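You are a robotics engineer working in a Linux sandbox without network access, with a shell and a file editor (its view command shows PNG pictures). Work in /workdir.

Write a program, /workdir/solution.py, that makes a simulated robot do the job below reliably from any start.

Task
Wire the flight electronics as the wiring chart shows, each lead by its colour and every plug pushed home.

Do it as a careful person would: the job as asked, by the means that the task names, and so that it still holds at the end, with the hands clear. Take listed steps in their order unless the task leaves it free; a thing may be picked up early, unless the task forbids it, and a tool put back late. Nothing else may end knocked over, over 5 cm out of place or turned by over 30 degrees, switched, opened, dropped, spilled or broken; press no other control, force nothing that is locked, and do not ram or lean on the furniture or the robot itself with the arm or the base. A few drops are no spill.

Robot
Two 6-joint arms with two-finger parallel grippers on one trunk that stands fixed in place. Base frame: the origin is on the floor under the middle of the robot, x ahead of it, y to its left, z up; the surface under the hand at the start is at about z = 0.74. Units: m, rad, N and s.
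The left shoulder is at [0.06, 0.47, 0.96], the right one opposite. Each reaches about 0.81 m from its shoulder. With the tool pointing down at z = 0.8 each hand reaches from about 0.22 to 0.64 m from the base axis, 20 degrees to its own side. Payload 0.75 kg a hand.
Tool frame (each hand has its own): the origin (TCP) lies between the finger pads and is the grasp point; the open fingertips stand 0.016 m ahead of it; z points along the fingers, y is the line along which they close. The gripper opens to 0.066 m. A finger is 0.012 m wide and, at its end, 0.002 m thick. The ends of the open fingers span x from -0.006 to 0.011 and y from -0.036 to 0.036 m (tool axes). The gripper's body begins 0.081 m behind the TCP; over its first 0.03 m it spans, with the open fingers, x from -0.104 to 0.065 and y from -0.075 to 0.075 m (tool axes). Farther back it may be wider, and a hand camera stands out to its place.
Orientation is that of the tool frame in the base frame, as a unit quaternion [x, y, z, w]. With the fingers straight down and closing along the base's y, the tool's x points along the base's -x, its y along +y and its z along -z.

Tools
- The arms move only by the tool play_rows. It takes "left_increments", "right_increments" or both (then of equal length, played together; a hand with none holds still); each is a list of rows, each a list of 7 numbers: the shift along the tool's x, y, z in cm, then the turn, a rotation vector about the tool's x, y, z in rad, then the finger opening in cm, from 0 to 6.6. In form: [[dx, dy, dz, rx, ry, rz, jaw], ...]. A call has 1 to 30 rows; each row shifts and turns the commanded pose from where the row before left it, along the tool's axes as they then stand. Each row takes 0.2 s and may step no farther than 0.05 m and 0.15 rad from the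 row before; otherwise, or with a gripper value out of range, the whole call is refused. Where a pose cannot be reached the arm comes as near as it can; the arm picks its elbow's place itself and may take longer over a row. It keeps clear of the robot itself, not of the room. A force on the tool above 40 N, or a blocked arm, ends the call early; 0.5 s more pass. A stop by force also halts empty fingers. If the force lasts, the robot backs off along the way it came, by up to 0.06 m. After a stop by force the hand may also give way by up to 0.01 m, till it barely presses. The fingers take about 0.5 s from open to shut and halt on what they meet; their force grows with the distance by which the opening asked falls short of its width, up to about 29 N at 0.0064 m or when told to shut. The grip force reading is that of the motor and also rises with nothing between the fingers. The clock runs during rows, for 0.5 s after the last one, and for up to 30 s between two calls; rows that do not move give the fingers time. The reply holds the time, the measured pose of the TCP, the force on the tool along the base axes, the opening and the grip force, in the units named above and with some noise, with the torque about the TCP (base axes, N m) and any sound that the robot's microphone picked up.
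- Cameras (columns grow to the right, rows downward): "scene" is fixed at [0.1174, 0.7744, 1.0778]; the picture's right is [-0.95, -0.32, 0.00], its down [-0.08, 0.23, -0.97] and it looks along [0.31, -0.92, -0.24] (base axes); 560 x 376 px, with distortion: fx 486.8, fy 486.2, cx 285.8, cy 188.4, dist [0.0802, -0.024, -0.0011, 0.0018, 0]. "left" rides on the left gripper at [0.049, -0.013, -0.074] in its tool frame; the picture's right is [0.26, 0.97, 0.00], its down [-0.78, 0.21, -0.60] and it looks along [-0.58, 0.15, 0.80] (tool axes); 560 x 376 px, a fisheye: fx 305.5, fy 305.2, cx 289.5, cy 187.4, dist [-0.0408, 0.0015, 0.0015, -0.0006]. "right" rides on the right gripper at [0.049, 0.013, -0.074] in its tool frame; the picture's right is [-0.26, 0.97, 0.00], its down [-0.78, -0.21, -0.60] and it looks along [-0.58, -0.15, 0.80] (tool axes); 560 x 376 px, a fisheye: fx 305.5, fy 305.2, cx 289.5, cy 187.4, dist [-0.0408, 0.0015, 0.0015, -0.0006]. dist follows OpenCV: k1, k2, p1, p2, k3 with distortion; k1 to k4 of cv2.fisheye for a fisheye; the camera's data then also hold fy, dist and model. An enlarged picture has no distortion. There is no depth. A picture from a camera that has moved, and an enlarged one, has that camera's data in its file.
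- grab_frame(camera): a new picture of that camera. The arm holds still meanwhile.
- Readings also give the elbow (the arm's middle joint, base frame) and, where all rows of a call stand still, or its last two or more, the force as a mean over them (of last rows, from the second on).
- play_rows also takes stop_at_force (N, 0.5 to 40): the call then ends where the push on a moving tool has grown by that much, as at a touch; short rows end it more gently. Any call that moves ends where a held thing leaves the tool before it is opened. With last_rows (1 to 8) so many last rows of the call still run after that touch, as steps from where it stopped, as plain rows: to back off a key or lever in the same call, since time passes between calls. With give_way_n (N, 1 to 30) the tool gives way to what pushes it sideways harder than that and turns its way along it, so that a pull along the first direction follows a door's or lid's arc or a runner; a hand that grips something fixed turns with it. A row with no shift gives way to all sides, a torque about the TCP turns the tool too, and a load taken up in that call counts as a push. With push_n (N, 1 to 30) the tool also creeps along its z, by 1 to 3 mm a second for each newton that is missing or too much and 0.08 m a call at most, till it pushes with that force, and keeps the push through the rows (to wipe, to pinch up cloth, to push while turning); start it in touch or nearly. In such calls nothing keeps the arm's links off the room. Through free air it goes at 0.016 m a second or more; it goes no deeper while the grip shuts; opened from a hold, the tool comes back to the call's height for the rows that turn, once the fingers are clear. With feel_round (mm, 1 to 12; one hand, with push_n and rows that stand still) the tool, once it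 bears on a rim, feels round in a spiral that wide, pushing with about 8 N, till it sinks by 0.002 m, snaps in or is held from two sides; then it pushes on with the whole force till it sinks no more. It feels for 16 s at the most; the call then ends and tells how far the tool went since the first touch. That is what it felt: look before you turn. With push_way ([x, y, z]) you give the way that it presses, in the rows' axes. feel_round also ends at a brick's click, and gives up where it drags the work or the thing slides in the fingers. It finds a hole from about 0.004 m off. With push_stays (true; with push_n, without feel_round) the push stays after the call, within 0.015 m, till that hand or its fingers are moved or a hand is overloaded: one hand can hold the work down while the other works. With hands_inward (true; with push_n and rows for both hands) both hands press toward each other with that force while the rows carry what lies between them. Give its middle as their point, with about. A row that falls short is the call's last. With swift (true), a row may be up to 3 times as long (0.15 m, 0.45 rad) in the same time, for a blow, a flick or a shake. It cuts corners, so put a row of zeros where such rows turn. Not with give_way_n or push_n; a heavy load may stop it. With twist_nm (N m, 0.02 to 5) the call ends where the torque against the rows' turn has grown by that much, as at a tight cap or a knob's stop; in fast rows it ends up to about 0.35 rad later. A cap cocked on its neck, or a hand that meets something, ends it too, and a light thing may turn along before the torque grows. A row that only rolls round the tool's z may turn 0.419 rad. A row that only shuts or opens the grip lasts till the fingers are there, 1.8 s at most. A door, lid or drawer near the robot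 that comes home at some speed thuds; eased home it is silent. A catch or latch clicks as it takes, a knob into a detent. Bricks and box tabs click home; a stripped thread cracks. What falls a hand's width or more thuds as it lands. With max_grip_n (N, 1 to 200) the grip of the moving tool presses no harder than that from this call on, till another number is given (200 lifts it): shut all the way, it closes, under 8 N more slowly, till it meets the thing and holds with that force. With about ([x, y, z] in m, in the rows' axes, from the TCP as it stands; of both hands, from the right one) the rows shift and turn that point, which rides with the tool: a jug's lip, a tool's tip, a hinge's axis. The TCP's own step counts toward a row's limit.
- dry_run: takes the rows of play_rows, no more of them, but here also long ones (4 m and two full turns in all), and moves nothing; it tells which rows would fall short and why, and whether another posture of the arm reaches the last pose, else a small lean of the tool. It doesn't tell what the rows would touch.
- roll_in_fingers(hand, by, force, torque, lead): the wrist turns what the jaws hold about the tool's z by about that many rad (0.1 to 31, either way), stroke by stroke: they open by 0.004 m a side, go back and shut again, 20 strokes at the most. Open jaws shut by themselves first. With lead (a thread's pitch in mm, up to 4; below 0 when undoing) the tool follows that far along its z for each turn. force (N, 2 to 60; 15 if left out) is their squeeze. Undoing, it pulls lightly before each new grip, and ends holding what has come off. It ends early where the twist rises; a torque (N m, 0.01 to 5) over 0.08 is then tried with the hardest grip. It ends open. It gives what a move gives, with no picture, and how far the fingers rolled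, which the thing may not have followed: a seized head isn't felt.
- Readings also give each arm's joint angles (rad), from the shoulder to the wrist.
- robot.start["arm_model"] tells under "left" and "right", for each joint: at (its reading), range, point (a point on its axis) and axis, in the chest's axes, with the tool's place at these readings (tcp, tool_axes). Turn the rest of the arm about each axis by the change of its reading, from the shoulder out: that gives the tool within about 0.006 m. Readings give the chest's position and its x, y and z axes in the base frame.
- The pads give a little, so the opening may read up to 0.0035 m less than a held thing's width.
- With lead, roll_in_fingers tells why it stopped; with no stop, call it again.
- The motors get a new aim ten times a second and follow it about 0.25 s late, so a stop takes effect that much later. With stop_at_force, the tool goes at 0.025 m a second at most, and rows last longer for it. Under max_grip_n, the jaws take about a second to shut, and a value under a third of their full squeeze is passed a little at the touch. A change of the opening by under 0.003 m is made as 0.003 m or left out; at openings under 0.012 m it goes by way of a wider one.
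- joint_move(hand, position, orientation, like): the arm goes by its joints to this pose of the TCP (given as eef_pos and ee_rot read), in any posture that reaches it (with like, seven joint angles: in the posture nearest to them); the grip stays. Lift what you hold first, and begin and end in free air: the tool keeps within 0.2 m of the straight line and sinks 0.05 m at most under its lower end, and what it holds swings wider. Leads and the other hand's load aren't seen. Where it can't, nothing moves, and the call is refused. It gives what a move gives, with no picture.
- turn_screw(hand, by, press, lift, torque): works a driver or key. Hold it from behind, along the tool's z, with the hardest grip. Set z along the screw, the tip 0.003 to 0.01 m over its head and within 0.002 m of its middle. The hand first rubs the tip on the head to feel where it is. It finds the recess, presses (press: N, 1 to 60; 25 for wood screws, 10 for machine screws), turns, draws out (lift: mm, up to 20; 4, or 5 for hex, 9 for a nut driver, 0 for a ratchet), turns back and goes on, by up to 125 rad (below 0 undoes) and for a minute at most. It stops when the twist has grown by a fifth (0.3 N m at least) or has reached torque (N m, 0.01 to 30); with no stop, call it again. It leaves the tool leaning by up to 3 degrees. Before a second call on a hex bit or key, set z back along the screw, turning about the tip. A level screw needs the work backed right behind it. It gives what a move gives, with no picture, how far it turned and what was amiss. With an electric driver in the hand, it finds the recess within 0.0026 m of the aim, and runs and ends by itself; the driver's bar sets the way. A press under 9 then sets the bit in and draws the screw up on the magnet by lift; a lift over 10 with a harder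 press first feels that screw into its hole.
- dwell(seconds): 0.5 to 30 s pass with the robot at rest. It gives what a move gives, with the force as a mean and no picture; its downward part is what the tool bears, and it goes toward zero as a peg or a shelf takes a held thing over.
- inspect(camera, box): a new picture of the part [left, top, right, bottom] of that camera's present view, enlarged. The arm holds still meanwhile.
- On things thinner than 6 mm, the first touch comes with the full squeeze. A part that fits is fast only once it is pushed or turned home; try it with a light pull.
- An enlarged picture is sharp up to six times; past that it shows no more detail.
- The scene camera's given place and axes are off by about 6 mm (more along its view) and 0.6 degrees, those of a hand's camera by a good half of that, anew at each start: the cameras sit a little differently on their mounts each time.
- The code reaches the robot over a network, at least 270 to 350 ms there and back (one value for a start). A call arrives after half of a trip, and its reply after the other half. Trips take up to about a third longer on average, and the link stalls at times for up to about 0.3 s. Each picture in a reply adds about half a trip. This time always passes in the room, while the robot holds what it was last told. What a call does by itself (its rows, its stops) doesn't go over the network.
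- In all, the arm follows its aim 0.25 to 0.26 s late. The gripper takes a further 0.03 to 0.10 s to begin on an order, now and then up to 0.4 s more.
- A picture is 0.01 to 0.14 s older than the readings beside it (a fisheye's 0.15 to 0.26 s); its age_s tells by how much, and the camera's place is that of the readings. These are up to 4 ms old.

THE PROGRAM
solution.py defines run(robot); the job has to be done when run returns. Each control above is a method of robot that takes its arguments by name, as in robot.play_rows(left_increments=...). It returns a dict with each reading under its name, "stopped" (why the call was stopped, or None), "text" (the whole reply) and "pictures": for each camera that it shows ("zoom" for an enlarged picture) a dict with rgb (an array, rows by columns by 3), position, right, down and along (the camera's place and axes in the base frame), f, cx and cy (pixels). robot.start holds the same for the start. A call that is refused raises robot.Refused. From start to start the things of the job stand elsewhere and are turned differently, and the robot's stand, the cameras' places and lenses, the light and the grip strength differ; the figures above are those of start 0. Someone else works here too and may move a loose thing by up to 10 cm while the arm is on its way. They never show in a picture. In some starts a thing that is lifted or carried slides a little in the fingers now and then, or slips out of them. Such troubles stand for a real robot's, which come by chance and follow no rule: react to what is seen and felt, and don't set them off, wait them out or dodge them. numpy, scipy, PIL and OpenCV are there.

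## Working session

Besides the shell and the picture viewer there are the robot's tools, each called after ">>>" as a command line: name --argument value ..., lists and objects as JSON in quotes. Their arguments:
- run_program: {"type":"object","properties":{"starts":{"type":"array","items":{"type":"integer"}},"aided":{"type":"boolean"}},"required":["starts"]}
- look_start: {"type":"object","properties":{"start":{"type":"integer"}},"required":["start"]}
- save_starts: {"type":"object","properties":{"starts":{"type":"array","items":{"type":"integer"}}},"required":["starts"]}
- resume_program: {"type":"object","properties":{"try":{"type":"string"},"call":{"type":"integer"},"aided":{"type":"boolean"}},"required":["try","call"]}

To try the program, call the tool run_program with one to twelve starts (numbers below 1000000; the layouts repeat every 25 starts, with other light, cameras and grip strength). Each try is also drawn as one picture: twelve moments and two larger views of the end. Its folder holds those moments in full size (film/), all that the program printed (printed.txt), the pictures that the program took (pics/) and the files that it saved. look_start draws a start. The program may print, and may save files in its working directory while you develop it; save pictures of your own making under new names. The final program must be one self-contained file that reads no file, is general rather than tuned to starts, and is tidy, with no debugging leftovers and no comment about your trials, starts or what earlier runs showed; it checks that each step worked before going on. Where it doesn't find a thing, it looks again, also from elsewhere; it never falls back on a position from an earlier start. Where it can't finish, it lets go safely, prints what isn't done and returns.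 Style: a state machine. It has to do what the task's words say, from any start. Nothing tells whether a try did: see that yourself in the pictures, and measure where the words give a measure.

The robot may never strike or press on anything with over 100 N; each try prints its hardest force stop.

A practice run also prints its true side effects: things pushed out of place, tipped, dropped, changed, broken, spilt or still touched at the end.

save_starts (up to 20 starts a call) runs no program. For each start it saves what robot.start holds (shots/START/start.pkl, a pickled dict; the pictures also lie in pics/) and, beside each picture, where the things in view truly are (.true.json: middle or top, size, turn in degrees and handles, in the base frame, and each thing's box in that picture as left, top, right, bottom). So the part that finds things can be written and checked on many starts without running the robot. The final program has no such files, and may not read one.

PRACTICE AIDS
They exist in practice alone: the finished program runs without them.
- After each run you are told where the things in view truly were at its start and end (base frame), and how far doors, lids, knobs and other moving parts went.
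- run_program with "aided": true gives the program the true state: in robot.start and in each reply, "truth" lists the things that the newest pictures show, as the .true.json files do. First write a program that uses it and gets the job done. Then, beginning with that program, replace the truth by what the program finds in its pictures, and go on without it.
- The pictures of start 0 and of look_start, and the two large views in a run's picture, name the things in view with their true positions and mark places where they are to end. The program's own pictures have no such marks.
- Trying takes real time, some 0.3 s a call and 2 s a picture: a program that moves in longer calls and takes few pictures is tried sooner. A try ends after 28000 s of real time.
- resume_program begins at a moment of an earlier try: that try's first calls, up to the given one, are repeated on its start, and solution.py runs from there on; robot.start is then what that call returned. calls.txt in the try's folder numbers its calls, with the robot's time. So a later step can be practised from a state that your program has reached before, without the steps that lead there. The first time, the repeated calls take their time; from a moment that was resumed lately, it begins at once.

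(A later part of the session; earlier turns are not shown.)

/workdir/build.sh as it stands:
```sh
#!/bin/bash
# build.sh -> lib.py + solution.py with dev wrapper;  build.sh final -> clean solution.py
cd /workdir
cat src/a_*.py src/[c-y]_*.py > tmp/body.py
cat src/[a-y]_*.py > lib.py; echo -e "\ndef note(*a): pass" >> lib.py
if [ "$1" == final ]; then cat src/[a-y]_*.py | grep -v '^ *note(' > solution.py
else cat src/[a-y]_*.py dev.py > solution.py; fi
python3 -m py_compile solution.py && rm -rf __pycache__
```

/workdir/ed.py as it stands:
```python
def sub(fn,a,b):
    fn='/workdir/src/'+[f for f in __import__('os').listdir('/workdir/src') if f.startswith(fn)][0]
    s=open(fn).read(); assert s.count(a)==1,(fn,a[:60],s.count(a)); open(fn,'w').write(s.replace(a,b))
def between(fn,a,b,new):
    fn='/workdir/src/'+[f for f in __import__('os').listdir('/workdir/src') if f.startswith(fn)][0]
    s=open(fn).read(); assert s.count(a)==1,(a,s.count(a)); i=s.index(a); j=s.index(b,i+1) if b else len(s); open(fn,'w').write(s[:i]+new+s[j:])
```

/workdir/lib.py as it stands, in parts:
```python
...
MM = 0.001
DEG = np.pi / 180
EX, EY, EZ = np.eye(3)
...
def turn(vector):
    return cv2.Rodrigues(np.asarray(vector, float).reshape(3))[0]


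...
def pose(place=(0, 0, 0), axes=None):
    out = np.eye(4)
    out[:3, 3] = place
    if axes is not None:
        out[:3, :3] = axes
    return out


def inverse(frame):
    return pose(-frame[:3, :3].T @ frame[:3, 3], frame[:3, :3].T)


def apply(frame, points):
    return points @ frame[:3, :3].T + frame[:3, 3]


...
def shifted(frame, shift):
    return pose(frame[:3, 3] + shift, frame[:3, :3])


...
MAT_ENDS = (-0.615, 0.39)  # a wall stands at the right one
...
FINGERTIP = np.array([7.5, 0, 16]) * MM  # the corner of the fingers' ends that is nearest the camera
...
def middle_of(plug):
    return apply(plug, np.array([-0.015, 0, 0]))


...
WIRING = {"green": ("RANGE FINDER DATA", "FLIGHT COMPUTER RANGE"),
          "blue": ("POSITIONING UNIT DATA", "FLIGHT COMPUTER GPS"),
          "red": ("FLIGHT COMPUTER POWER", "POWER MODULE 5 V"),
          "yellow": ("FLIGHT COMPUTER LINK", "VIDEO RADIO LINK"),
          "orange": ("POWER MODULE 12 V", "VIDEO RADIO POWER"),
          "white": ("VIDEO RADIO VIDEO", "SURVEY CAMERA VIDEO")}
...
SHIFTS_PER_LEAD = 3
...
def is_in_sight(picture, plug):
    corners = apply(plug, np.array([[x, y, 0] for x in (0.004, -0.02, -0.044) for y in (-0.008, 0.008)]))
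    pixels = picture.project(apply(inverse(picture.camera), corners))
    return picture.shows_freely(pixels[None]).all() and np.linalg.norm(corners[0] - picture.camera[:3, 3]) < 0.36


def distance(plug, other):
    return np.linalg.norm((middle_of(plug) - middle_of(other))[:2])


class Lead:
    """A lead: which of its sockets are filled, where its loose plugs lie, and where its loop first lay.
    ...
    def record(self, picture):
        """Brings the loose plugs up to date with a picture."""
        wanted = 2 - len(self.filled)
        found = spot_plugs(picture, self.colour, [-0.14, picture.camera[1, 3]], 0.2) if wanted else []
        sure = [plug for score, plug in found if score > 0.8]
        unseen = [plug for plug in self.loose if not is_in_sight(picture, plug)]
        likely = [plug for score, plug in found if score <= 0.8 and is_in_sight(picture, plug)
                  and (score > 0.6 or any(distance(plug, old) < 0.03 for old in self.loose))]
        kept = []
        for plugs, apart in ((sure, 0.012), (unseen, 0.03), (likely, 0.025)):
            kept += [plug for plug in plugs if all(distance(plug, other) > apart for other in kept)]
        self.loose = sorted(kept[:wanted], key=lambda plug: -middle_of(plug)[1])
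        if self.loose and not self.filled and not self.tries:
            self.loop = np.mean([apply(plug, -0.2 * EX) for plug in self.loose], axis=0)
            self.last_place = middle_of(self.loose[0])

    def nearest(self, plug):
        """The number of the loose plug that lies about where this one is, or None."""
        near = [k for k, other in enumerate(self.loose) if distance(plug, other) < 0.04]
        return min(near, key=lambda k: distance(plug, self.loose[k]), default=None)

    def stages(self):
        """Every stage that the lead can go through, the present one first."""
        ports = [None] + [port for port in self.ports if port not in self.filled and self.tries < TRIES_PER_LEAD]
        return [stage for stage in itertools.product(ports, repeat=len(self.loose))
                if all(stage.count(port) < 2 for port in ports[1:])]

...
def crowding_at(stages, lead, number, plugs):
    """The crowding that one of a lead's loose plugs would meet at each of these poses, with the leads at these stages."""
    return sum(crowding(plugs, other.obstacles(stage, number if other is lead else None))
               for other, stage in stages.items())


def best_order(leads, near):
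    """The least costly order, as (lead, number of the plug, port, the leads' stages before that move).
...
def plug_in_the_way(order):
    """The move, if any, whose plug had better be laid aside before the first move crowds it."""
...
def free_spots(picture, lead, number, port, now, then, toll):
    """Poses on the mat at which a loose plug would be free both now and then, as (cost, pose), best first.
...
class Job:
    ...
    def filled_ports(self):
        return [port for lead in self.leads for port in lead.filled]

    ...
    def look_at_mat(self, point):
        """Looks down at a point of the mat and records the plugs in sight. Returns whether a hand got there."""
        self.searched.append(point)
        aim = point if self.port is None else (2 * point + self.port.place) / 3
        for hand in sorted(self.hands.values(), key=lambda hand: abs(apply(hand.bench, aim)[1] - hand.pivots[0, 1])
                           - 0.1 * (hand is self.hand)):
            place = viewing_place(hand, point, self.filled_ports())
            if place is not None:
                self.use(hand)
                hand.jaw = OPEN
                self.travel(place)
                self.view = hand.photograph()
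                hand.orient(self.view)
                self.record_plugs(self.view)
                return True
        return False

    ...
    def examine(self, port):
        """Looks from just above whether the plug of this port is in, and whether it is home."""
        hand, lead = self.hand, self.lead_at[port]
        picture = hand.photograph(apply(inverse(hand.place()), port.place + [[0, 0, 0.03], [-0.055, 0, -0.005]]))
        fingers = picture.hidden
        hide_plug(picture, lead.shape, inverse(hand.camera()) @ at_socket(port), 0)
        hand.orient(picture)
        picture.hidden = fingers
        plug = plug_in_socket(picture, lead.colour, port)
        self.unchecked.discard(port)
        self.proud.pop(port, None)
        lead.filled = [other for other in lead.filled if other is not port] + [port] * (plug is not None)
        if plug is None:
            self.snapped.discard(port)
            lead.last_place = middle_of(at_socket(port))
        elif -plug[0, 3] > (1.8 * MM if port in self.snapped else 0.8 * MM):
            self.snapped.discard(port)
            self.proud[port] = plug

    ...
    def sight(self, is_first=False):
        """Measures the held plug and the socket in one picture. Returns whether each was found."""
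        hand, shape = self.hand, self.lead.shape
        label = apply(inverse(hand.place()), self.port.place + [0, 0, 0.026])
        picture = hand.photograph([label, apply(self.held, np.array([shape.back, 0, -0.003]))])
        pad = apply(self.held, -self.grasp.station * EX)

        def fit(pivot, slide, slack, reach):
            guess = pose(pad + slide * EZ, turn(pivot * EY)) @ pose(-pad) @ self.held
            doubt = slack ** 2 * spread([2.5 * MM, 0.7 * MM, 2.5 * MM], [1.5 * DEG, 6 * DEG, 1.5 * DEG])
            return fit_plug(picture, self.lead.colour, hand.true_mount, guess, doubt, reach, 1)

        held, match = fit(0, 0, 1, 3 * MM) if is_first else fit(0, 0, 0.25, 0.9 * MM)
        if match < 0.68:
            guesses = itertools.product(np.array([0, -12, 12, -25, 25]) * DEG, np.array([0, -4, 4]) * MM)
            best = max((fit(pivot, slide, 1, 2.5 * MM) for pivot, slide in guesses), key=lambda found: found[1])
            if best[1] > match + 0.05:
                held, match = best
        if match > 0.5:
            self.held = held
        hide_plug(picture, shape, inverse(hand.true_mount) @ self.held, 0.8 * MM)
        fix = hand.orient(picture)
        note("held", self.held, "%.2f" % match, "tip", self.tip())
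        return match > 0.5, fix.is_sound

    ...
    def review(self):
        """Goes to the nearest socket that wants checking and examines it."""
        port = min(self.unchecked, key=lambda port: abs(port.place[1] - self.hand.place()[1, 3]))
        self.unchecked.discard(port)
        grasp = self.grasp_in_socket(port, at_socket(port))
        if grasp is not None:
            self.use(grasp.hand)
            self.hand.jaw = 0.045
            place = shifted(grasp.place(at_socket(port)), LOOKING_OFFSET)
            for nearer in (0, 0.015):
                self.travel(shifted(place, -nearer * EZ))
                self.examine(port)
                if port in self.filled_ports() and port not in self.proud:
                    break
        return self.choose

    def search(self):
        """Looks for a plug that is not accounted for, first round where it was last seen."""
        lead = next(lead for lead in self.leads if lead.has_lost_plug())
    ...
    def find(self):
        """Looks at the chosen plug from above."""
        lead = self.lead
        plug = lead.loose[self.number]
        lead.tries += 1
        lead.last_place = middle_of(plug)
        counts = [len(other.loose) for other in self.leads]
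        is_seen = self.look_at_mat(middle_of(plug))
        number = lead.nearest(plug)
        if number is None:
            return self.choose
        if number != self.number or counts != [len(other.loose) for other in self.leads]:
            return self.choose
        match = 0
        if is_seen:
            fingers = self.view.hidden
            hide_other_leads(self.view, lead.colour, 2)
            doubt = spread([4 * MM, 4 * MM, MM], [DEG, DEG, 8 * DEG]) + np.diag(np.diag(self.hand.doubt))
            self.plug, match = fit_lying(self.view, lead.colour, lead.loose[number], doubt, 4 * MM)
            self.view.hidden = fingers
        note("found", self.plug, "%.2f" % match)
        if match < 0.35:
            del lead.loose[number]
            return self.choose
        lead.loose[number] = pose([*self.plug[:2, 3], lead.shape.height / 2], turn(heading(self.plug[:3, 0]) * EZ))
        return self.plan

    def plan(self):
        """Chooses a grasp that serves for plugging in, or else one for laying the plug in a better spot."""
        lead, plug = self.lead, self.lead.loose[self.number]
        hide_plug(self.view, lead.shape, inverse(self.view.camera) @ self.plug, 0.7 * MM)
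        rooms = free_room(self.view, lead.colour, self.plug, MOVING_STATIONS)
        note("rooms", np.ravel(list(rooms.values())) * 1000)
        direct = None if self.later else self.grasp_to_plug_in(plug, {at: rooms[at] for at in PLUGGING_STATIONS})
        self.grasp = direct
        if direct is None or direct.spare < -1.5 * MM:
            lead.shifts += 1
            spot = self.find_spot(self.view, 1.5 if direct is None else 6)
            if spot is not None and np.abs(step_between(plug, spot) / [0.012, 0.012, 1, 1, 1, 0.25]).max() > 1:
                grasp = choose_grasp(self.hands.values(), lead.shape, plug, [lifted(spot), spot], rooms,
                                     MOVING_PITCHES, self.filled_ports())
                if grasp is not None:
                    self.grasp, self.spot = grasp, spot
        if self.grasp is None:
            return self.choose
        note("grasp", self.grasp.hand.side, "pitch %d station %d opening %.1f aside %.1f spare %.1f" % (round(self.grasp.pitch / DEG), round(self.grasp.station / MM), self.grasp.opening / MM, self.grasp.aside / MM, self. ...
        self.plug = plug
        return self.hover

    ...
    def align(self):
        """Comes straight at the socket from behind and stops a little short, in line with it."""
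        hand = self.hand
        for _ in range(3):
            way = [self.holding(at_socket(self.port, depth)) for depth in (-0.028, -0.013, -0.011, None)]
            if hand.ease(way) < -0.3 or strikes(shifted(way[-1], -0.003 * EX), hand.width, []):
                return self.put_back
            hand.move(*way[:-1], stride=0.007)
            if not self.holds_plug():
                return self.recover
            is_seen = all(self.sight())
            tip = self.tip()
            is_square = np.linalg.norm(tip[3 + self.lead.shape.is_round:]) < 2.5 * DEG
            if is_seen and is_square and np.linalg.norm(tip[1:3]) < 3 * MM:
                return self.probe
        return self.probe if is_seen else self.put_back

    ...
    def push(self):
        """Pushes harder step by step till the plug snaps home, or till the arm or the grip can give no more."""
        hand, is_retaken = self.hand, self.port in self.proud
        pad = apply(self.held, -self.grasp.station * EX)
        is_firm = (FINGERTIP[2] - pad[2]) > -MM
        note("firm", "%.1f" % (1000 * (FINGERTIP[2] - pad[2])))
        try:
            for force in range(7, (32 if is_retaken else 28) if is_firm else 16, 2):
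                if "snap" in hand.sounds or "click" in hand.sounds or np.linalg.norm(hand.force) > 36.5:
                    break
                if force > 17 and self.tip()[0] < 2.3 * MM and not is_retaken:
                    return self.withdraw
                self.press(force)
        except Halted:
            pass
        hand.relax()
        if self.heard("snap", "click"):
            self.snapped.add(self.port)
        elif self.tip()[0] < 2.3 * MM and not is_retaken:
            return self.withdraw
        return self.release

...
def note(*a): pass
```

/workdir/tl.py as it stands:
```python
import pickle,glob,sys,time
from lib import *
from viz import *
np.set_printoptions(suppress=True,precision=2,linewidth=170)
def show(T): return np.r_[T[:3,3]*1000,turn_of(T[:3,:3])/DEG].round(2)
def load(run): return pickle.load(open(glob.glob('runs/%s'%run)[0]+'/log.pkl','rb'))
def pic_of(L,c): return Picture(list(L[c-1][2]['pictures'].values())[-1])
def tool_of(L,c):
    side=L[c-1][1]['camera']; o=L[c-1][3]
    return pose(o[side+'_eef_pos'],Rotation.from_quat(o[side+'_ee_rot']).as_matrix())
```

```bash
cd /workdir && python3 - <<'EOF'
import sys; sys.path.insert(0,'/workdir')
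from ed import *
between('h','        likely = [plug for score','    def nearest(','''        known = [middle_of(plug) for plug in self.loose] + [self.last_place]
        likely = [plug for score, plug in found if score <= 0.8 and is_in_sight(picture, plug)
                  and (score > 0.6 or np.linalg.norm((known - middle_of(plug))[:, :2], axis=1).min() < 0.03)]
        kept = []
        for plugs, apart in ((sure, 0.012), (unseen, 0.03), (likely, 0.025)):
            kept += [plug for plug in plugs if all(distance(plug, other) > apart for other in kept)]
        gone = [plug for plug in self.loose if all(distance(plug, other) > 0.03 for other in kept)]
        if gone or kept and not self.loose:
            self.last_place = middle_of((gone + kept)[0])
        self.loose = sorted(kept[:wanted], key=lambda plug: -middle_of(plug)[1])
        if self.loose and not self.filled and not self.shifts:
            self.loop = np.mean([apply(plug, -0.2 * EX) for plug in self.loose], axis=0)

''')
between('j','        counts = [len(other.loose)','        match = 0\n','''        is_seen = self.look_at_mat(middle_of(plug))
        self.number = number = lead.nearest(plug)
        if number is None:
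            return self.choose
''')
sub('j','''        self.searched.append(point)
''','''        self.searched.append(point)
        point = np.clip(point, [-0.27, MAT_ENDS[0] + 0.115, 0], [-0.03, MAT_ENDS[1], 0.005])
''')
sub('j','''        if plug is None:
            self.snapped.discard(port)
            lead.last_place''','''        del lead.loose[2 - len(lead.filled):]
        if plug is None:
            self.unchecked.add(port)
            lead.last_place''')
sub('j','''                if port in self.filled_ports() and port not in self.proud:
                    break
        return self.choose''','''                if port in self.filled_ports() and port not in self.proud:
                    break
        if port in self.unchecked:
            self.unchecked.discard(port)
            self.snapped.discard(port)
        return self.choose''')
sub('j','if direct is None or direct.spare < -1.5 * MM:','if direct is None or direct.spare < -1.5 * MM and lead.shifts < 2 * SHIFTS_PER_LEAD:')
sub('j','shifted(way[-1], -0.003 * EX)','shifted(way[-1], -0.008 * EX)')
between('j','        pad = apply(self.held, -self.grasp.station * EX)\n        is_firm','        try:\n            for force','''        is_firm = apply(inverse(self.held), FINGERTIP)[2] < 0
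        note("firm", "%.1f" % (-1000 * apply(inverse(self.held), FINGERTIP)[2]))
''')
EOF
./build.sh && cat > t_plan.py <<'EOF'
from tl import *
import re,random
def mk(lying):
    leads=[Lead(c) for c in WIRING]
    for l in leads:
        l.loose=[pose([x/1000,y/1000,l.shape.height/2],turn(a*DEG*EZ))@pose(0.015*EX) for x,y,a in sorted(lying[l.colour],key=lambda q:-q[1])]
        l.loop=np.mean([apply(p,-0.2*EX) for p in l.loose],axis=0)
    return leads
def layout(rng):
    out={}
    for c,y in dict(blue=240,green=100,yellow=-30,red=-165,white=-280,orange=-400).items():
        x=rng.uniform(-150,-50); y+=rng.uniform(-30,30); a=rng.uniform(-30,30); r=np.radians(a)
        out[c]=[(x-s*28*np.sin(r),y+s*28*np.cos(r),a) for s in(1,-1)]
    return out
rng=np.random.default_rng(0); tot=[]
for trial in range(int(sys.argv[1])):
    leads=mk(layout(rng)); near=np.array([0,0.2,0]); out=''; t0=time.time(); risk=0; ns=0
    while True:
        order=best_order(leads,near)
        if not order: break
        now={l:l.stages()[0] for l in leads}
        a=plug_in_the_way(order)
        if a:
            l,k,port,st=a; l.shifts+=1; c,spot=free_spots(None,l,k,port,now,st,1.5)[0]
            out+=' (%s %d>%d,%d c%.1f)'%(l.colour[0],l.loose[k][1,3]*1000,spot[1,3]*1000,spot[0,3]*1000,c); l.loose[k]=spot; l.loose.sort(key=lambda p:-p[1,3]); near=spot[:3,3]; ns+=1
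            continue
        l,k,port,st=order[0]; r=crowding_at(now,l,k,[l.loose[k]])[0]; risk+=r
        out+=' %s%d>%d'%(l.colour[0].upper(),k,l.ports.index(port))+(':%.1f'%r if r>0.1 else '')
        del l.loose[k]; l.filled.append(port); near=port.place
    tot.append((risk,ns)); print(out,'| %.0fs'%(time.time()-t0))
print(np.mean(tot,0))
EOF
python3 t_plan.py 14
```

```text
 G0>1 Y1>0 R0>0 R0>1 (o -405>-381,-50 c0.3) W1>1 O0>0 W0>0 O0>1 Y0>1 B1>1 B0>0 G0>0:0.3 | 2s
 B1>0 G0>0 G0>1 B0>1 (w -266>-332,-125 c0.2) (w -318>-456,-95 c0.2) Y1>1 Y0>0 R0>0 R0>1 O0>0 W0>0:0.2 O0>1 W0>1 | 3s
 G1>1 B1>1 G0>0 B0>0 (y -69>-99,-50 c0.6) Y0>0 R0>0 R0>1 (o -409>-445,-125 c0.3) W1>1 O0>1 W0>0 O0>0 Y0>1:0.2 | 3s
 G1>1 (y -79>-109,-65 c0.4) Y0>0 R0>0 R0>1:1.5 (w -283>-373,-65 c0.2) W0>0 O1>0 Y0>1:0.1 W0>1 O0>1:0.4 B1>1 B0>0 G0>0 | 3s
 B1>0 G0>0:0.1 G0>1 W0>0 (w -289>-367,-155 c0.3) O1>1 Y1>1 Y0>0 R0>0 R0>1:0.3 O0>0 W0>1 B0>1 | 2s
 G1>1 Y1>0 R0>0 R0>1:0.2 (w -285>-363,-155 c0.3) W0>0 O0>0 O0>1 W0>1 B1>1 G0>0:0.3 Y0>1 B0>0 | 2s
 G1>1 B1>1 G0>0:0.2 W0>0 O1>0 W0>1 O0>1 (r -176>-164,-95 c0.3) Y1>1 R0>1 Y0>0 R0>0 B0>0 | 2s
 G1>1 (r -116>-98,-65 c0.2) R1>1 O1>0 W0>1 O0>1 W0>0 Y1>1 Y0>0 R0>0 (g 133>217,-170 c0.3) B1>1 B0>0 G0>0 | 3s
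 G0>0 B1>0:0.3 G0>1 R0>0 R0>1 W1>1 O0>0:0.2 W0>0 O0>1:0.3 Y1>1:0.4 Y0>0 B0>1 | 2s
 B1>0 G0>0 G0>1 (y -59>-95,-80 c0.3) Y0>0 R0>0 (o -397>-451,-95 c0.3) W0>1:0.4 R0>1 O0>0 W0>0 O0>1 Y0>1 B0>1 | 3s
 (g 81>219,-170 c0.3) G1>1 Y1>0 R0>0 R0>1 (w -321>-411,-185 c0.4) W0>0 O0>0 Y0>1 O0>1 W0>1 B1>1 B0>0 G0>0 | 3s
 B0>0 G1>1 Y1>0 R0>0 R0>1 (w -318>-342,-185 c0.3) W0>0 O0>0 Y0>1 O0>1 W0>1:0.3 (g 132>264,-80 c0.2) B0>1 G0>0 | 2s
 B1>1 G1>1 G0>0 B0>0:0.4 (w -314>-386,-35 c0.2) W0>0 O1>1 W0>1 Y1>1 Y0>0 R0>0 R0>1 O0>0:0.5 | 2s
 G1>0 Y0>0 (w -286>-436,-155 c0.3) W0>0 O1>1 Y0>1 R0>0 R0>1 O0>0:0.4 W0>1 G0>1 B1>1:0.4 B0>0 | 2s
[0.56 1.43]
```

```bash
cd /workdir && ./build.sh && wc -l solution.py src/*.py && cat src/j_job.py
```

```text
  1942 solution.py
   172 src/a_geom.py
    67 src/b_words.py
   194 src/c_bench.py
   239 src/d_plug.py
   123 src/e_arm.py
   165 src/f_hand.py
   148 src/g_plan.py
   195 src/h_order.py
   596 src/j_job.py
  3841 total
# ---------------------------------------------------------------------------------------------
# The job: a state machine. Each state is a method that returns the next one.
# ---------------------------------------------------------------------------------------------

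SURVEY = (("right", -0.2), ("right", -0.42), ("left", 0.0), ("left", 0.2))
PARKING = {"left": (0.34, 0.3, 0.93), "right": (0.34, -0.44, 0.93)}
SEARCH_GRID = [np.array([x, y, 0]) for x in (-0.07, -0.2) for y in np.arange(-0.5, 0.34, 0.09)]
LOOKING_OFFSET = np.array([-0.035, 0, 0.05])  # of the tool from its hold on a plug that is in
POKES_PER_GRASP = 4
MOST_MISHAPS = 20


def search_bench(picture):
    """The best fix of a picture over all the places where the row of units may stand."""
    doubt = spread([0.03, 0.03, 0.006], 3 * DEG)
    return max((locate(picture, inverse(pose([x, y, 0.737])) @ picture.read, doubt, 0.035)
                for x in np.arange(0.47, 0.63, 0.03) for y in np.arange(-0.085, 0.07, 0.035)),
               key=lambda fix: fix.support * fix.is_sound)


def bench_from(sightings):
    """The bench's pose in the base frame, from pairs of a camera's read pose and its fix."""
    def residuals(bench):
        return np.concatenate([step_between(read, bench @ camera) / np.repeat([0.005, 2.5 * DEG], 3)
                               for read, camera in sightings])

    guess = pose(np.mean([read[:3, 3] - camera[:3, 3] for read, camera in sightings], axis=0))
    return fit_pose(residuals, guess, guess, spread(0.1, [0.001, 0.001, 0.2]), 4.0)[0]


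def plug_in_socket(picture, colour, port):
    """The pose of the plug of that colour in this port, or None if the picture shows none."""
    fits = [fit_plug(picture, colour, picture.camera, shifted(at_socket(port), -out * EX),
                     spread([2 * MM, 0.5 * MM, 0.5 * MM + out / 8], 1.5 * DEG + 5 * out), 2 * MM)
            for out in (0, 0.004, 0.008)]
    plug, match = max(fits, key=lambda found: found[1])
    note("gap", port.name, np.array([-1000 * plug[0, 3], 10 * match]), step_between(at_socket(port), plug))
    return plug if match > 0.4 else None


class Job:
    def __init__(self, robot):
        self.robot = robot
        self.hands = {side: Hand(robot, side) for side in ("right", "left")}
        self.hand = self.hands["left"]
        self.leads = [Lead(colour) for colour in WIRING]
        self.lead_at = {port: lead for lead in self.leads for port in lead.ports}
        self.snapped = set()     # ports whose plug was heard to go home
        self.proud = {}          # ports whose plug is in but not home, with its pose
        self.unchecked = set()   # ports to look at before going on
        self.searched = []       # where the mat was looked at since a plug was last moved
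        self.is_reviewed = False
        self.mishaps = 0
        # The step in hand: a plug, the port it is for, and the spot where it is to lie if it does not go in now.
        self.lead = self.number = self.plug = self.port = self.later = self.spot = None
        self.view = self.grasp = self.held = self.centred = None
        self.pokes = 0

    def run(self):
        state = self.survey
        while state is not None:
            note("STATE", state.__name__)
            try:
                state = state()
            except (Halted, self.robot.Refused, np.linalg.LinAlgError, cv2.error, ValueError):
                note("MISHAP", traceback.format_exc()[-300:].replace("\n", " / "))
                self.mishaps += 1
                state = self.recover if self.mishaps < MOST_MISHAPS and self.hand.bench is not None else self.finish

    # ----- helpers

    def filled_ports(self):
        return [port for lead in self.leads for port in lead.filled]

    def use(self, hand):
        """Makes this hand the working one and gets the other out of its way."""
        for other in self.hands.values():
            if other is not hand and not other.is_parked:
                self.park(other)
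        self.hand = hand

    def park(self, hand):
        hand.go(shifted(hand.tool, max(0.0, 0.86 - hand.tool[2, 3]) * EZ),
                pose(PARKING[hand.side], tool_axes(0, 5 * DEG)), stride=0.04)
        hand.is_parked = True

    def travel(self, *places):
        """Takes the empty hand through these places, over everything that lies on the way there."""
        here = self.hand.place()
        ends = [shifted(end, max(0.0, TRAVEL_HEIGHT - end[2, 3]) * EZ) for end in (here, places[0])]
        is_near = np.linalg.norm((here - places[0])[:2, 3]) < 0.03
        self.hand.move(*([] if is_near else ends), *places, stride=0.035)

    def look_at_mat(self, point):
        """Looks down at a point of the mat and records the plugs in sight. Returns whether a hand got there."""
        self.searched.append(point)
        point = np.clip(point, [-0.27, MAT_ENDS[0] + 0.115, 0], [-0.03, MAT_ENDS[1], 0.005])
        aim = point if self.port is None else (2 * point + self.port.place) / 3
        for hand in sorted(self.hands.values(), key=lambda hand: abs(apply(hand.bench, aim)[1] - hand.pivots[0, 1])
                           - 0.1 * (hand is self.hand)):
            place = viewing_place(hand, point, self.filled_ports())
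            if place is not None:
                self.use(hand)
                hand.jaw = OPEN
                self.travel(place)
                self.view = hand.photograph()
                hand.orient(self.view)
                self.record_plugs(self.view)
                return True
        return False

    def record_plugs(self, picture):
        for port in self.filled_ports():
            hide_plug(picture, SHAPES[port.kind], inverse(picture.camera) @ at_socket(port), 0.002)
        for lead in self.leads:
            lead.record(picture)
        note("lying", {lead.colour: [(*np.round(1000 * middle_of(plug)[:2]).astype(int).tolist(), round(heading(plug[:3, 0]) / DEG)) for plug in lead.loose] for lead in self.leads if lead.loose})

    def examine(self, port):
        """Looks from just above whether the plug of this port is in, and whether it is home."""
        hand, lead = self.hand, self.lead_at[port]
        picture = hand.photograph(apply(inverse(hand.place()), port.place + [[0, 0, 0.03], [-0.055, 0, -0.005]]))
        fingers = picture.hidden
        hide_plug(picture, lead.shape, inverse(hand.camera()) @ at_socket(port), 0)
        hand.orient(picture)
        picture.hidden = fingers
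        plug = plug_in_socket(picture, lead.colour, port)
        self.unchecked.discard(port)
        self.proud.pop(port, None)
        lead.filled = [other for other in lead.filled if other is not port] + [port] * (plug is not None)
        del lead.loose[2 - len(lead.filled):]
        if plug is None:
            self.unchecked.add(port)
            lead.last_place = middle_of(at_socket(port))
        elif -plug[0, 3] > (1.8 * MM if port in self.snapped else 0.8 * MM):
            self.snapped.discard(port)
            self.proud[port] = plug

    def grasp_in_socket(self, port, plug):
        others = [other for other in self.filled_ports() if other is not port]
        return choose_grasp(self.hands.values(), SHAPES[port.kind], plug, [at_socket(port)], ALL_CLEAR,
                            PLUGGING_PITCHES, others, is_on_mat=False)

    def grasp_to_plug_in(self, plug, rooms):
        return choose_grasp(self.hands.values(), self.lead.shape, plug, way_in(self.port), rooms,
                            PLUGGING_PITCHES, self.filled_ports())

    def find_spot(self, picture, toll):
        """The best spot to lay the plug at, from which it can go to its port, or None."""
        now = {lead: lead.stages()[0] for lead in self.leads}
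        spots = free_spots(picture, self.lead, self.number, self.port, now, self.later or now, toll)
        tried = []
        for cost, spot in spots:
            if len(tried) < 12 and all(distance(spot, other) > 0.025 for other in tried):
                if self.grasp_to_plug_in(spot, ALL_CLEAR) is not None:
                    note("spot", spot[:2, 3] * 1000, "%.2f" % cost)
                    return spot
                tried.append(spot)
        return None

    def tip(self):
        """The held plug's tip from the middle of the socket's mouth: (depth, left, up) and its turn."""
        return step_between(pose(self.port.place), self.hand.place() @ self.held @ pose(self.lead.shape.nose * EX))

    def holding(self, plug):
        """The tool's place at which the held plug has this pose."""
        return plug @ inverse(self.held)

    def holds_plug(self):
        """Whether the fingers are shut on the plug alone. To be laid aside, it may be held less neatly."""
        if self.hand.jaw > 0:
            return False
        excess = self.hand.width + PAD_GIVE - self.grasp.width
        return abs(excess) < 1.1 * MM if self.spot is None else self.hand.width > MM and abs(excess) < 6 * MM

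    def sight(self, is_first=False):
        """Measures the held plug and the socket in one picture. Returns whether each was found."""
        hand, shape = self.hand, self.lead.shape
        label = apply(inverse(hand.place()), self.port.place + [0, 0, 0.026])
        picture = hand.photograph([label, apply(self.held, np.array([shape.back, 0, -0.003]))])
        pad = apply(self.held, -self.grasp.station * EX)

        def fit(pivot, slide, slack, reach):
            guess = pose(pad + slide * EZ, turn(pivot * EY)) @ pose(-pad) @ self.held
            doubt = slack ** 2 * spread([2.5 * MM, 0.7 * MM, 2.5 * MM], [1.5 * DEG, 6 * DEG, 1.5 * DEG])
            return fit_plug(picture, self.lead.colour, hand.true_mount, guess, doubt, reach, 1)

        held, match = fit(0, 0, 1, 3 * MM) if is_first else fit(0, 0, 0.25, 0.9 * MM)
        if match < 0.68:
            guesses = itertools.product(np.array([0, -12, 12, -25, 25]) * DEG, np.array([0, -4, 4]) * MM)
            best = max((fit(pivot, slide, 1, 2.5 * MM) for pivot, slide in guesses), key=lambda found: found[1])
            if best[1] > match + 0.05:
                held, match = best
        if match > 0.5:
            self.held = held
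        hide_plug(picture, shape, inverse(hand.true_mount) @ self.held, 0.8 * MM)
        fix = hand.orient(picture)
        note("held", self.held, "%.2f" % match, "tip", self.tip())
        return match > 0.5, fix.is_sound

    def press(self, force):
        """Pushes the held plug straight ahead from where it has got to.

        The plug can swivel between the pads, so the arm has to be steered to keep them at the socket's height.
        """
        hand = self.hand
        tool, aim = self.centred
        ahead = hand.bench[:3, 0] @ (hand.tool - tool)[:3, 3]
        rise = apply(hand.place() @ self.held, -self.grasp.station * EX)[2] - SOCKET_HEIGHT
        rise = np.clip(rise, -2 * MM, 2 * MM) * (force > 5)
        self.centred[1] = aim = shifted(aim, -0.25 * rise * EZ)
        hand.press(shifted(aim, ahead * hand.bench[:3, 0] - 2.2 * rise * EZ), force, self.held[:3, 3])
        note("push", force, self.tip(), hand.force, "rise %.1f" % (1000 * rise))

    def heard(self, *sounds):
        """Whether one of these sounds came since this was last asked."""
        is_heard = any(sound in sounds for hand in self.hands.values() for sound in hand.sounds)
        for hand in self.hands.values():
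            hand.sounds = [sound for sound in hand.sounds if sound not in sounds]
        return is_heard

    # ----- states that look and decide

    def survey(self):
        """Finds the row of units by its labels, and the plugs in front of it."""
        for back, pitch in ((0.0, 5 * DEG), (0.05, 15 * DEG)):
            shots = []
            for side, y in SURVEY:
                hand = self.hands[side]
                hand.go(pose([0.345 - back, y, 0.92], tool_axes(0, pitch)), stride=0.04)
                wide = hand.photograph()
                hand.calibrate(wide)
                close = hand.photograph([[-0.012, -0.038, 0.016], [-0.012, 0.038, 0.016], [-0.07, 0, 0.016]])
                shots.append((hand, wide, close, search_bench(close)))
                note("survey", side, "%.2f %.2f" % (shots[-1][3].support, shots[-1][3].quality), hand.true_mount)
            good = [(close.read, fix.camera) for _, _, close, fix in shots if fix.is_sound and fix.support > 1.6]
            if len(good) >= 2:
                break
        else:
            print("The row of units was not found.")
            return self.finish
        bench = bench_from(good)
        note("bench", bench)
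        for hand, wide, close, _ in shots:
            hand.bench, now = bench, hand.tool
            hand.tool = close.read @ inverse(hand.mount)
            hand.orient(close)
            wide.camera, hand.tool = close.camera, now
            self.record_plugs(wide)
        return self.choose

    def choose(self):
        """Decides what to do next."""
        self.port = self.later = self.spot = None
        if self.heard("pop"):
            self.unchecked.update(self.filled_ports())
        if self.unchecked:
            return self.review
        if any(self.lead_at[port].tries < TRIES_PER_LEAD for port in self.proud):
            return self.retake
        if any(lead.has_lost_plug() for lead in self.leads):
            return self.search
        order = best_order(self.leads, self.hand.place()[:3, 3])
        note("order", " ".join("%s%d>%d:%.1f" % (lead.colour[0], k, lead.ports.index(port), crowding_at(at, lead, k, [lead.loose[k]])[0]) for lead, k, port, at in order))
        if order:
            aside = plug_in_the_way(order)
            self.lead, self.number, self.port, stages = aside or order[0]
            self.later, self.is_reviewed = stages if aside else None, False
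            note("=====", self.lead.colour, self.port.name, "(aside)" * bool(aside))
            return self.find
        if self.is_reviewed:
            return self.finish
        self.is_reviewed = True
        self.unchecked.update(PORTS.values())
        return self.review

    def review(self):
        """Goes to the nearest socket that wants checking and examines it."""
        port = min(self.unchecked, key=lambda port: abs(port.place[1] - self.hand.place()[1, 3]))
        self.unchecked.discard(port)
        grasp = self.grasp_in_socket(port, at_socket(port))
        if grasp is not None:
            self.use(grasp.hand)
            self.hand.jaw = 0.045
            place = shifted(grasp.place(at_socket(port)), LOOKING_OFFSET)
            for nearer in (0, 0.015):
                self.travel(shifted(place, -nearer * EZ))
                self.examine(port)
                if port in self.filled_ports() and port not in self.proud:
                    break
        if port in self.unchecked:
            self.unchecked.discard(port)
            self.snapped.discard(port)
        return self.choose

    def search(self):
        """Looks for a plug that is not accounted for, first round where it was last seen."""
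        lead = next(lead for lead in self.leads if lead.has_lost_plug())
        offset = 0.045 * (lead.tries // 4 % 2) * EY
        points = [point for point in [lead.last_place * [1, 1, 0]] + [point + offset for point in SEARCH_GRID]
                  if all(np.linalg.norm(point - other) > 0.04 for other in self.searched)]
        if points:
            self.look_at_mat(min(points, key=lambda point: np.linalg.norm(point - lead.last_place)))
        else:
            lead.tries, self.searched = lead.tries + 4, []
            self.unchecked.update(lead.ports)
        return self.choose

    def find(self):
        """Looks at the chosen plug from above."""
        lead = self.lead
        plug = lead.loose[self.number]
        lead.tries += 1
        lead.last_place = middle_of(plug)
        is_seen = self.look_at_mat(middle_of(plug))
        self.number = number = lead.nearest(plug)
        if number is None:
            return self.choose
        match = 0
        if is_seen:
            fingers = self.view.hidden
            hide_other_leads(self.view, lead.colour, 2)
            doubt = spread([4 * MM, 4 * MM, MM], [DEG, DEG, 8 * DEG]) + np.diag(np.diag(self.hand.doubt))
            self.plug, match = fit_lying(self.view, lead.colour, lead.loose[number], doubt, 4 * MM)
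            self.view.hidden = fingers
        note("found", self.plug, "%.2f" % match)
        if match < 0.35:
            del lead.loose[number]
            return self.choose
        lead.loose[number] = pose([*self.plug[:2, 3], lead.shape.height / 2], turn(heading(self.plug[:3, 0]) * EZ))
        return self.plan

    def plan(self):
        """Chooses a grasp that serves for plugging in, or else one for laying the plug in a better spot."""
        lead, plug = self.lead, self.lead.loose[self.number]
        hide_plug(self.view, lead.shape, inverse(self.view.camera) @ self.plug, 0.7 * MM)
        rooms = free_room(self.view, lead.colour, self.plug, MOVING_STATIONS)
        note("rooms", np.ravel(list(rooms.values())) * 1000)
        direct = None if self.later else self.grasp_to_plug_in(plug, {at: rooms[at] for at in PLUGGING_STATIONS})
        self.grasp = direct
        if direct is None or direct.spare < -1.5 * MM and lead.shifts < 2 * SHIFTS_PER_LEAD:
            lead.shifts += 1
            spot = self.find_spot(self.view, 1.5 if direct is None else 6)
            if spot is not None and np.abs(step_between(plug, spot) / [0.012, 0.012, 1, 1, 1, 0.25]).max() > 1:
                grasp = choose_grasp(self.hands.values(), lead.shape, plug, [lifted(spot), spot], rooms,
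                                     MOVING_PITCHES, self.filled_ports())
                if grasp is not None:
                    self.grasp, self.spot = grasp, spot
        if self.grasp is None:
            return self.choose
        note("grasp", self.grasp.hand.side, "pitch %d station %d opening %.1f aside %.1f spare %.1f" % (round(self.grasp.pitch / DEG), round(self.grasp.station / MM), self.grasp.opening / MM, self.grasp.aside / MM, self.grasp.spare / MM), "relay" if self.spot is not None else "")
        self.plug = plug
        return self.hover

    # ----- states that take a plug and move it

    def picture_of_plug(self, margin):
        corners = [[x, y, 0] for x in (margin, self.lead.shape.back - margin) for y in (-margin, margin)]
        picture = self.hand.photograph(apply(inverse(self.hand.place()) @ self.plug, np.array(corners)))
        picture.camera = self.hand.camera()
        return picture

    def hover(self):
        """Looks at the plug from high above its grasp, since the arm's readings err anew in each posture."""
        hand, colour = self.grasp.hand, self.lead.colour
        self.use(hand)
        hand.jaw = 0.05
        self.travel(*(raised(self.grasp.place(self.plug), height) for height in (0.075, 0.055)))
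        picture = self.picture_of_plug(0.028)
        hand.orient(picture)
        yaws = heading(self.plug[:3, 0]) + np.arange(-15, 16, 5) * DEG
        found = spot_plugs(picture, colour, middle_of(self.plug), 0.022, yaws, 0.3)
        hide_other_leads(picture, colour, 3)
        doubt = spread([4 * MM, 4 * MM, 4 * MM], [2 * DEG, 2 * DEG, 6 * DEG])
        fits = [fit_lying(picture, colour, plug, doubt, 3.5 * MM) for _, plug in found]
        plug, match = max(fits, key=lambda fit: fit[1] - 10 * distance(fit[0], self.plug), default=(self.plug, 0))
        note("hover", plug, "%.2f" % match)
        if match < 0.45:
            return self.choose
        self.plug = plug
        return self.take

    def retake(self):
        """Chooses a grasp on a plug that stands in its socket but is not home."""
        self.port = next(port for port in self.proud if self.lead_at[port].tries < TRIES_PER_LEAD)
        self.lead, self.plug, self.is_reviewed = self.lead_at[self.port], self.proud[self.port], False
        self.lead.tries += 1
        self.grasp = self.grasp_in_socket(self.port, self.plug)
        note("=====", self.lead.colour, self.port.name, "(retake)")
        if self.grasp is None:
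            return self.choose
        self.use(self.grasp.hand)
        return self.take

    def take(self):
        """Looks once more from close above the plug, goes down and shuts the fingers on it."""
        grasp, hand, colour = self.grasp, self.hand, self.lead.colour
        is_in = self.port in self.proud
        hand.jaw = grasp.opening
        for _ in range(3):
            self.travel(*(raised(grasp.place(self.plug), height) for height in (0.04, 0.03, 0.022)))
            if is_in:
                self.examine(self.port)
                plug, is_sure = self.proud.get(self.port), True
            else:
                picture = self.picture_of_plug(0.012)
                hide_other_leads(picture, colour, 4)
                plug, match = fit_lying(picture, colour, self.plug, spread(2.5 * MM, 2.5 * DEG), 3 * MM)
                note("close", plug, "%.2f" % match)
                plug, is_sure = plug if match > 0.45 else None, abs(plug[2, 3] - self.plug[2, 3]) < 3.5 * MM
            if plug is None:
                return self.rise
            self.plug = plug
            miss = step_between(raised(grasp.place(plug), 0.022), hand.place())
            if is_sure and np.linalg.norm(miss[:2]) < 0.007 and abs(miss[5]) < 4 * DEG:
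                break
        place = grasp.place(self.plug)
        above = raised(place, 0.014)
        hand.shift(((above - hand.place())[:3, 3], 2), ((place - above)[:3, 3], 3))
        miss = step_between(place, hand.place())
        note("descended", miss)
        if miss[2] > 1.3 * MM:
            hand.shift((-miss[:3], 1))
        hand.grip(0.0)
        self.searched = []
        miss = step_between(place, hand.place())
        note("gripped", miss, "width %.1f" % (1000 * hand.width))
        if not self.holds_plug():
            return self.let_go
        self.held = shifted(grasp.held(self.plug), -(place[:3, :3].T @ miss[:3]) * [1, 0, 1])
        return self.lean if is_in else self.carry if self.spot is None else self.lay

    def lay(self):
        """Lays the held plug at its spot. One that may be under a cord is kept low on the way."""
        spot = shifted(self.spot, (self.plug[2, 3] - self.spot[2, 3] + MM) * EZ)
        height = (0.012 if self.grasp.spare < 0 else CARRY_HEIGHT - self.spot[2, 3]) * EZ
        way = [shifted(self.plug, 0.008 * EZ), shifted(self.plug, height), shifted(spot, height),
               shifted(spot, 0.008 * EZ), spot]
        self.hand.move(*map(self.holding, way), stride=0.015)
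        self.lead.loose[self.number], self.lead.last_place = self.spot, middle_of(self.spot)
        return self.let_go

    def carry(self):
        """Brings the plug before its socket and measures how it lies in the fingers."""
        way = [shifted(self.plug, 0.012 * EZ), lifted(self.plug)] + way_in(self.port)[:2]
        self.hand.move(*map(self.holding, way), stride=0.018)
        note("carried", "width %.1f" % (1000 * self.hand.width))
        if not self.holds_plug():
            return self.let_go
        self.pokes = 0
        return self.align if self.sight(is_first=True)[0] else self.put_back

    def put_back(self):
        """Draws the held plug away from the units and lays it on the mat, to be taken anew."""
        lead, here = self.lead, self.hand.place() @ self.held
        back = shifted(here, min(0.0, -0.04 - here[0, 3]) * EX)
        lead.loose[self.number] = pose([-0.1, here[1, 3], lead.shape.height / 2])
        self.spot = self.find_spot(None, 3)
        if self.spot is None:
            self.spot = lead.loose[self.number]
        spot = shifted(self.spot, 0.003 * EZ)
        way = [back, pose([*back[:2, 3], CARRY_HEIGHT], back[:3, :3]), lifted(spot), shifted(spot, 0.01 * EZ), spot]
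        self.hand.move(*map(self.holding, way), stride=0.015)
        lead.loose[self.number], lead.last_place = self.spot, middle_of(self.spot)
        return self.let_go

    def let_go(self):
        """Opens the fingers a little."""
        self.held = None
        self.hand.grip(max(self.hand.width + 0.008, self.grasp.opening))
        return self.rise

    def rise(self):
        """Draws the empty hand back along its fingers, clear of the leads."""
        place = self.hand.place()
        if place[2, 3] < 0.07:
            self.hand.move(raised(place, 0.07 - place[2, 3]), stride=0.015)
        return self.choose

    def recover(self):
        """After a move that ended early: sets down what is still held, and looks anew."""
        if self.hand.jaw > 0:
            return self.rise
        if self.port in self.proud or self.held is not None and self.spot is None and self.tip()[0] > 2 * MM:
            return self.release
        if self.held is not None and self.holds_plug() and self.spot is None:
            return self.put_back
        self.lead.last_place = self.hand.place()[:3, 3]
        return self.let_go

    # ----- states that plug in

    def align(self):
        """Comes straight at the socket from behind and stops a little short, in line with it."""
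        hand = self.hand
        for _ in range(3):
            way = [self.holding(at_socket(self.port, depth)) for depth in (-0.028, -0.013, -0.011, None)]
            if hand.ease(way) < -0.3 or strikes(shifted(way[-1], -0.008 * EX), hand.width, []):
                return self.put_back
            hand.move(*way[:-1], stride=0.007)
            if not self.holds_plug():
                return self.recover
            is_seen = all(self.sight())
            tip = self.tip()
            is_square = np.linalg.norm(tip[3 + self.lead.shape.is_round:]) < 2.5 * DEG
            if is_seen and is_square and np.linalg.norm(tip[1:3]) < 3 * MM:
                return self.probe
        return self.probe if is_seen else self.put_back

    def probe(self):
        """Sets the tip on the socket's lead-in and looks whether a light push has centred it there."""
        hand, tip = self.hand, self.tip()
        hand.shift((np.r_[-tip[0] - 0.004, -tip[1:3]], 3))
        tip = self.tip()
        note("near", tip)
        self.centred = [shifted(frame, -hand.bench[:3, 1:3] @ tip[1:3]) for frame in (hand.tool, hand.aim)]
        hand.shift((np.r_[0.001, -0.7 * tip[1:3]], 1), ((-0.0007 - tip[0]) * EX, 5))
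        note("poke", self.tip(), hand.force)
        self.pokes += 1
        self.heard("snap", "click")
        self.press(5)
        if not self.holds_plug():
            return self.recover
        self.sight()
        tip = self.tip()
        return self.push if tip[0] > -1.5 * MM and abs(tip[1]) < 1.4 * MM and abs(tip[2]) < 1.2 * MM else self.withdraw

    def withdraw(self):
        """Takes the push off a plug that has not gone in."""
        self.hand.relax()
        note("missed")
        return self.align if self.pokes < POKES_PER_GRASP else self.put_back

    def lean(self):
        """Takes up the joints' play against a plug that was taken anew in its socket."""
        hand = self.hand
        self.heard("snap", "click")
        self.sight(is_first=True)
        here, aim = hand.tool, hand.aim
        hand.follow([shifted(here, 0.0012 * hand.bench[:3, 0])])
        self.centred = [shifted(here, 0.0012 * hand.bench[:3, 0]), hand.aim]
        note("leant", self.tip(), (hand.aim - aim)[:3, 3] * 1000)
        return self.push

    def push(self):
        """Pushes harder step by step till the plug snaps home, or till the arm or the grip can give no more."""
        hand, is_retaken = self.hand, self.port in self.proud
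        is_firm = apply(inverse(self.held), FINGERTIP)[2] < 0
        note("firm", "%.1f" % (-1000 * apply(inverse(self.held), FINGERTIP)[2]))
        try:
            for force in range(7, (32 if is_retaken else 28) if is_firm else 16, 2):
                if "snap" in hand.sounds or "click" in hand.sounds or np.linalg.norm(hand.force) > 36.5:
                    break
                if force > 17 and self.tip()[0] < 2.3 * MM and not is_retaken:
                    return self.withdraw
                self.press(force)
        except Halted:
            pass
        hand.relax()
        if self.heard("snap", "click"):
            self.snapped.add(self.port)
        elif self.tip()[0] < 2.3 * MM and not is_retaken:
            return self.withdraw
        return self.release

    def release(self):
        """Lets go of a plug that is in, rises, and looks whether it is home."""
        hand, lead = self.hand, self.lead
        if self.port not in self.proud:
            del lead.loose[self.number]
        self.held = None
        self.unchecked.add(self.port)
        hand.grip(lead.shape.width + 0.011)
        place = hand.place()
        hand.move(raised(place, 0.03), shifted(place, LOOKING_OFFSET), stride=0.015)
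        hand.grip(0.045)
        self.examine(self.port)
        return self.choose

    def finish(self):
        """Takes both hands clear and tells what is not done."""
        for hand in self.hands.values():
            try:
                if hand.jaw == 0:
                    hand.grip(hand.width + 0.01)
                self.park(hand)
            except (Halted, self.robot.Refused):
                print(f"The {hand.side} hand could not be parked.")
        for port, lead in self.lead_at.items():
            if port not in lead.filled or port in self.proud:
                print(f"Not done: the {lead.colour} lead is not home in {port.name}.")
        return None


def run(robot):
    Job(robot).run()
```

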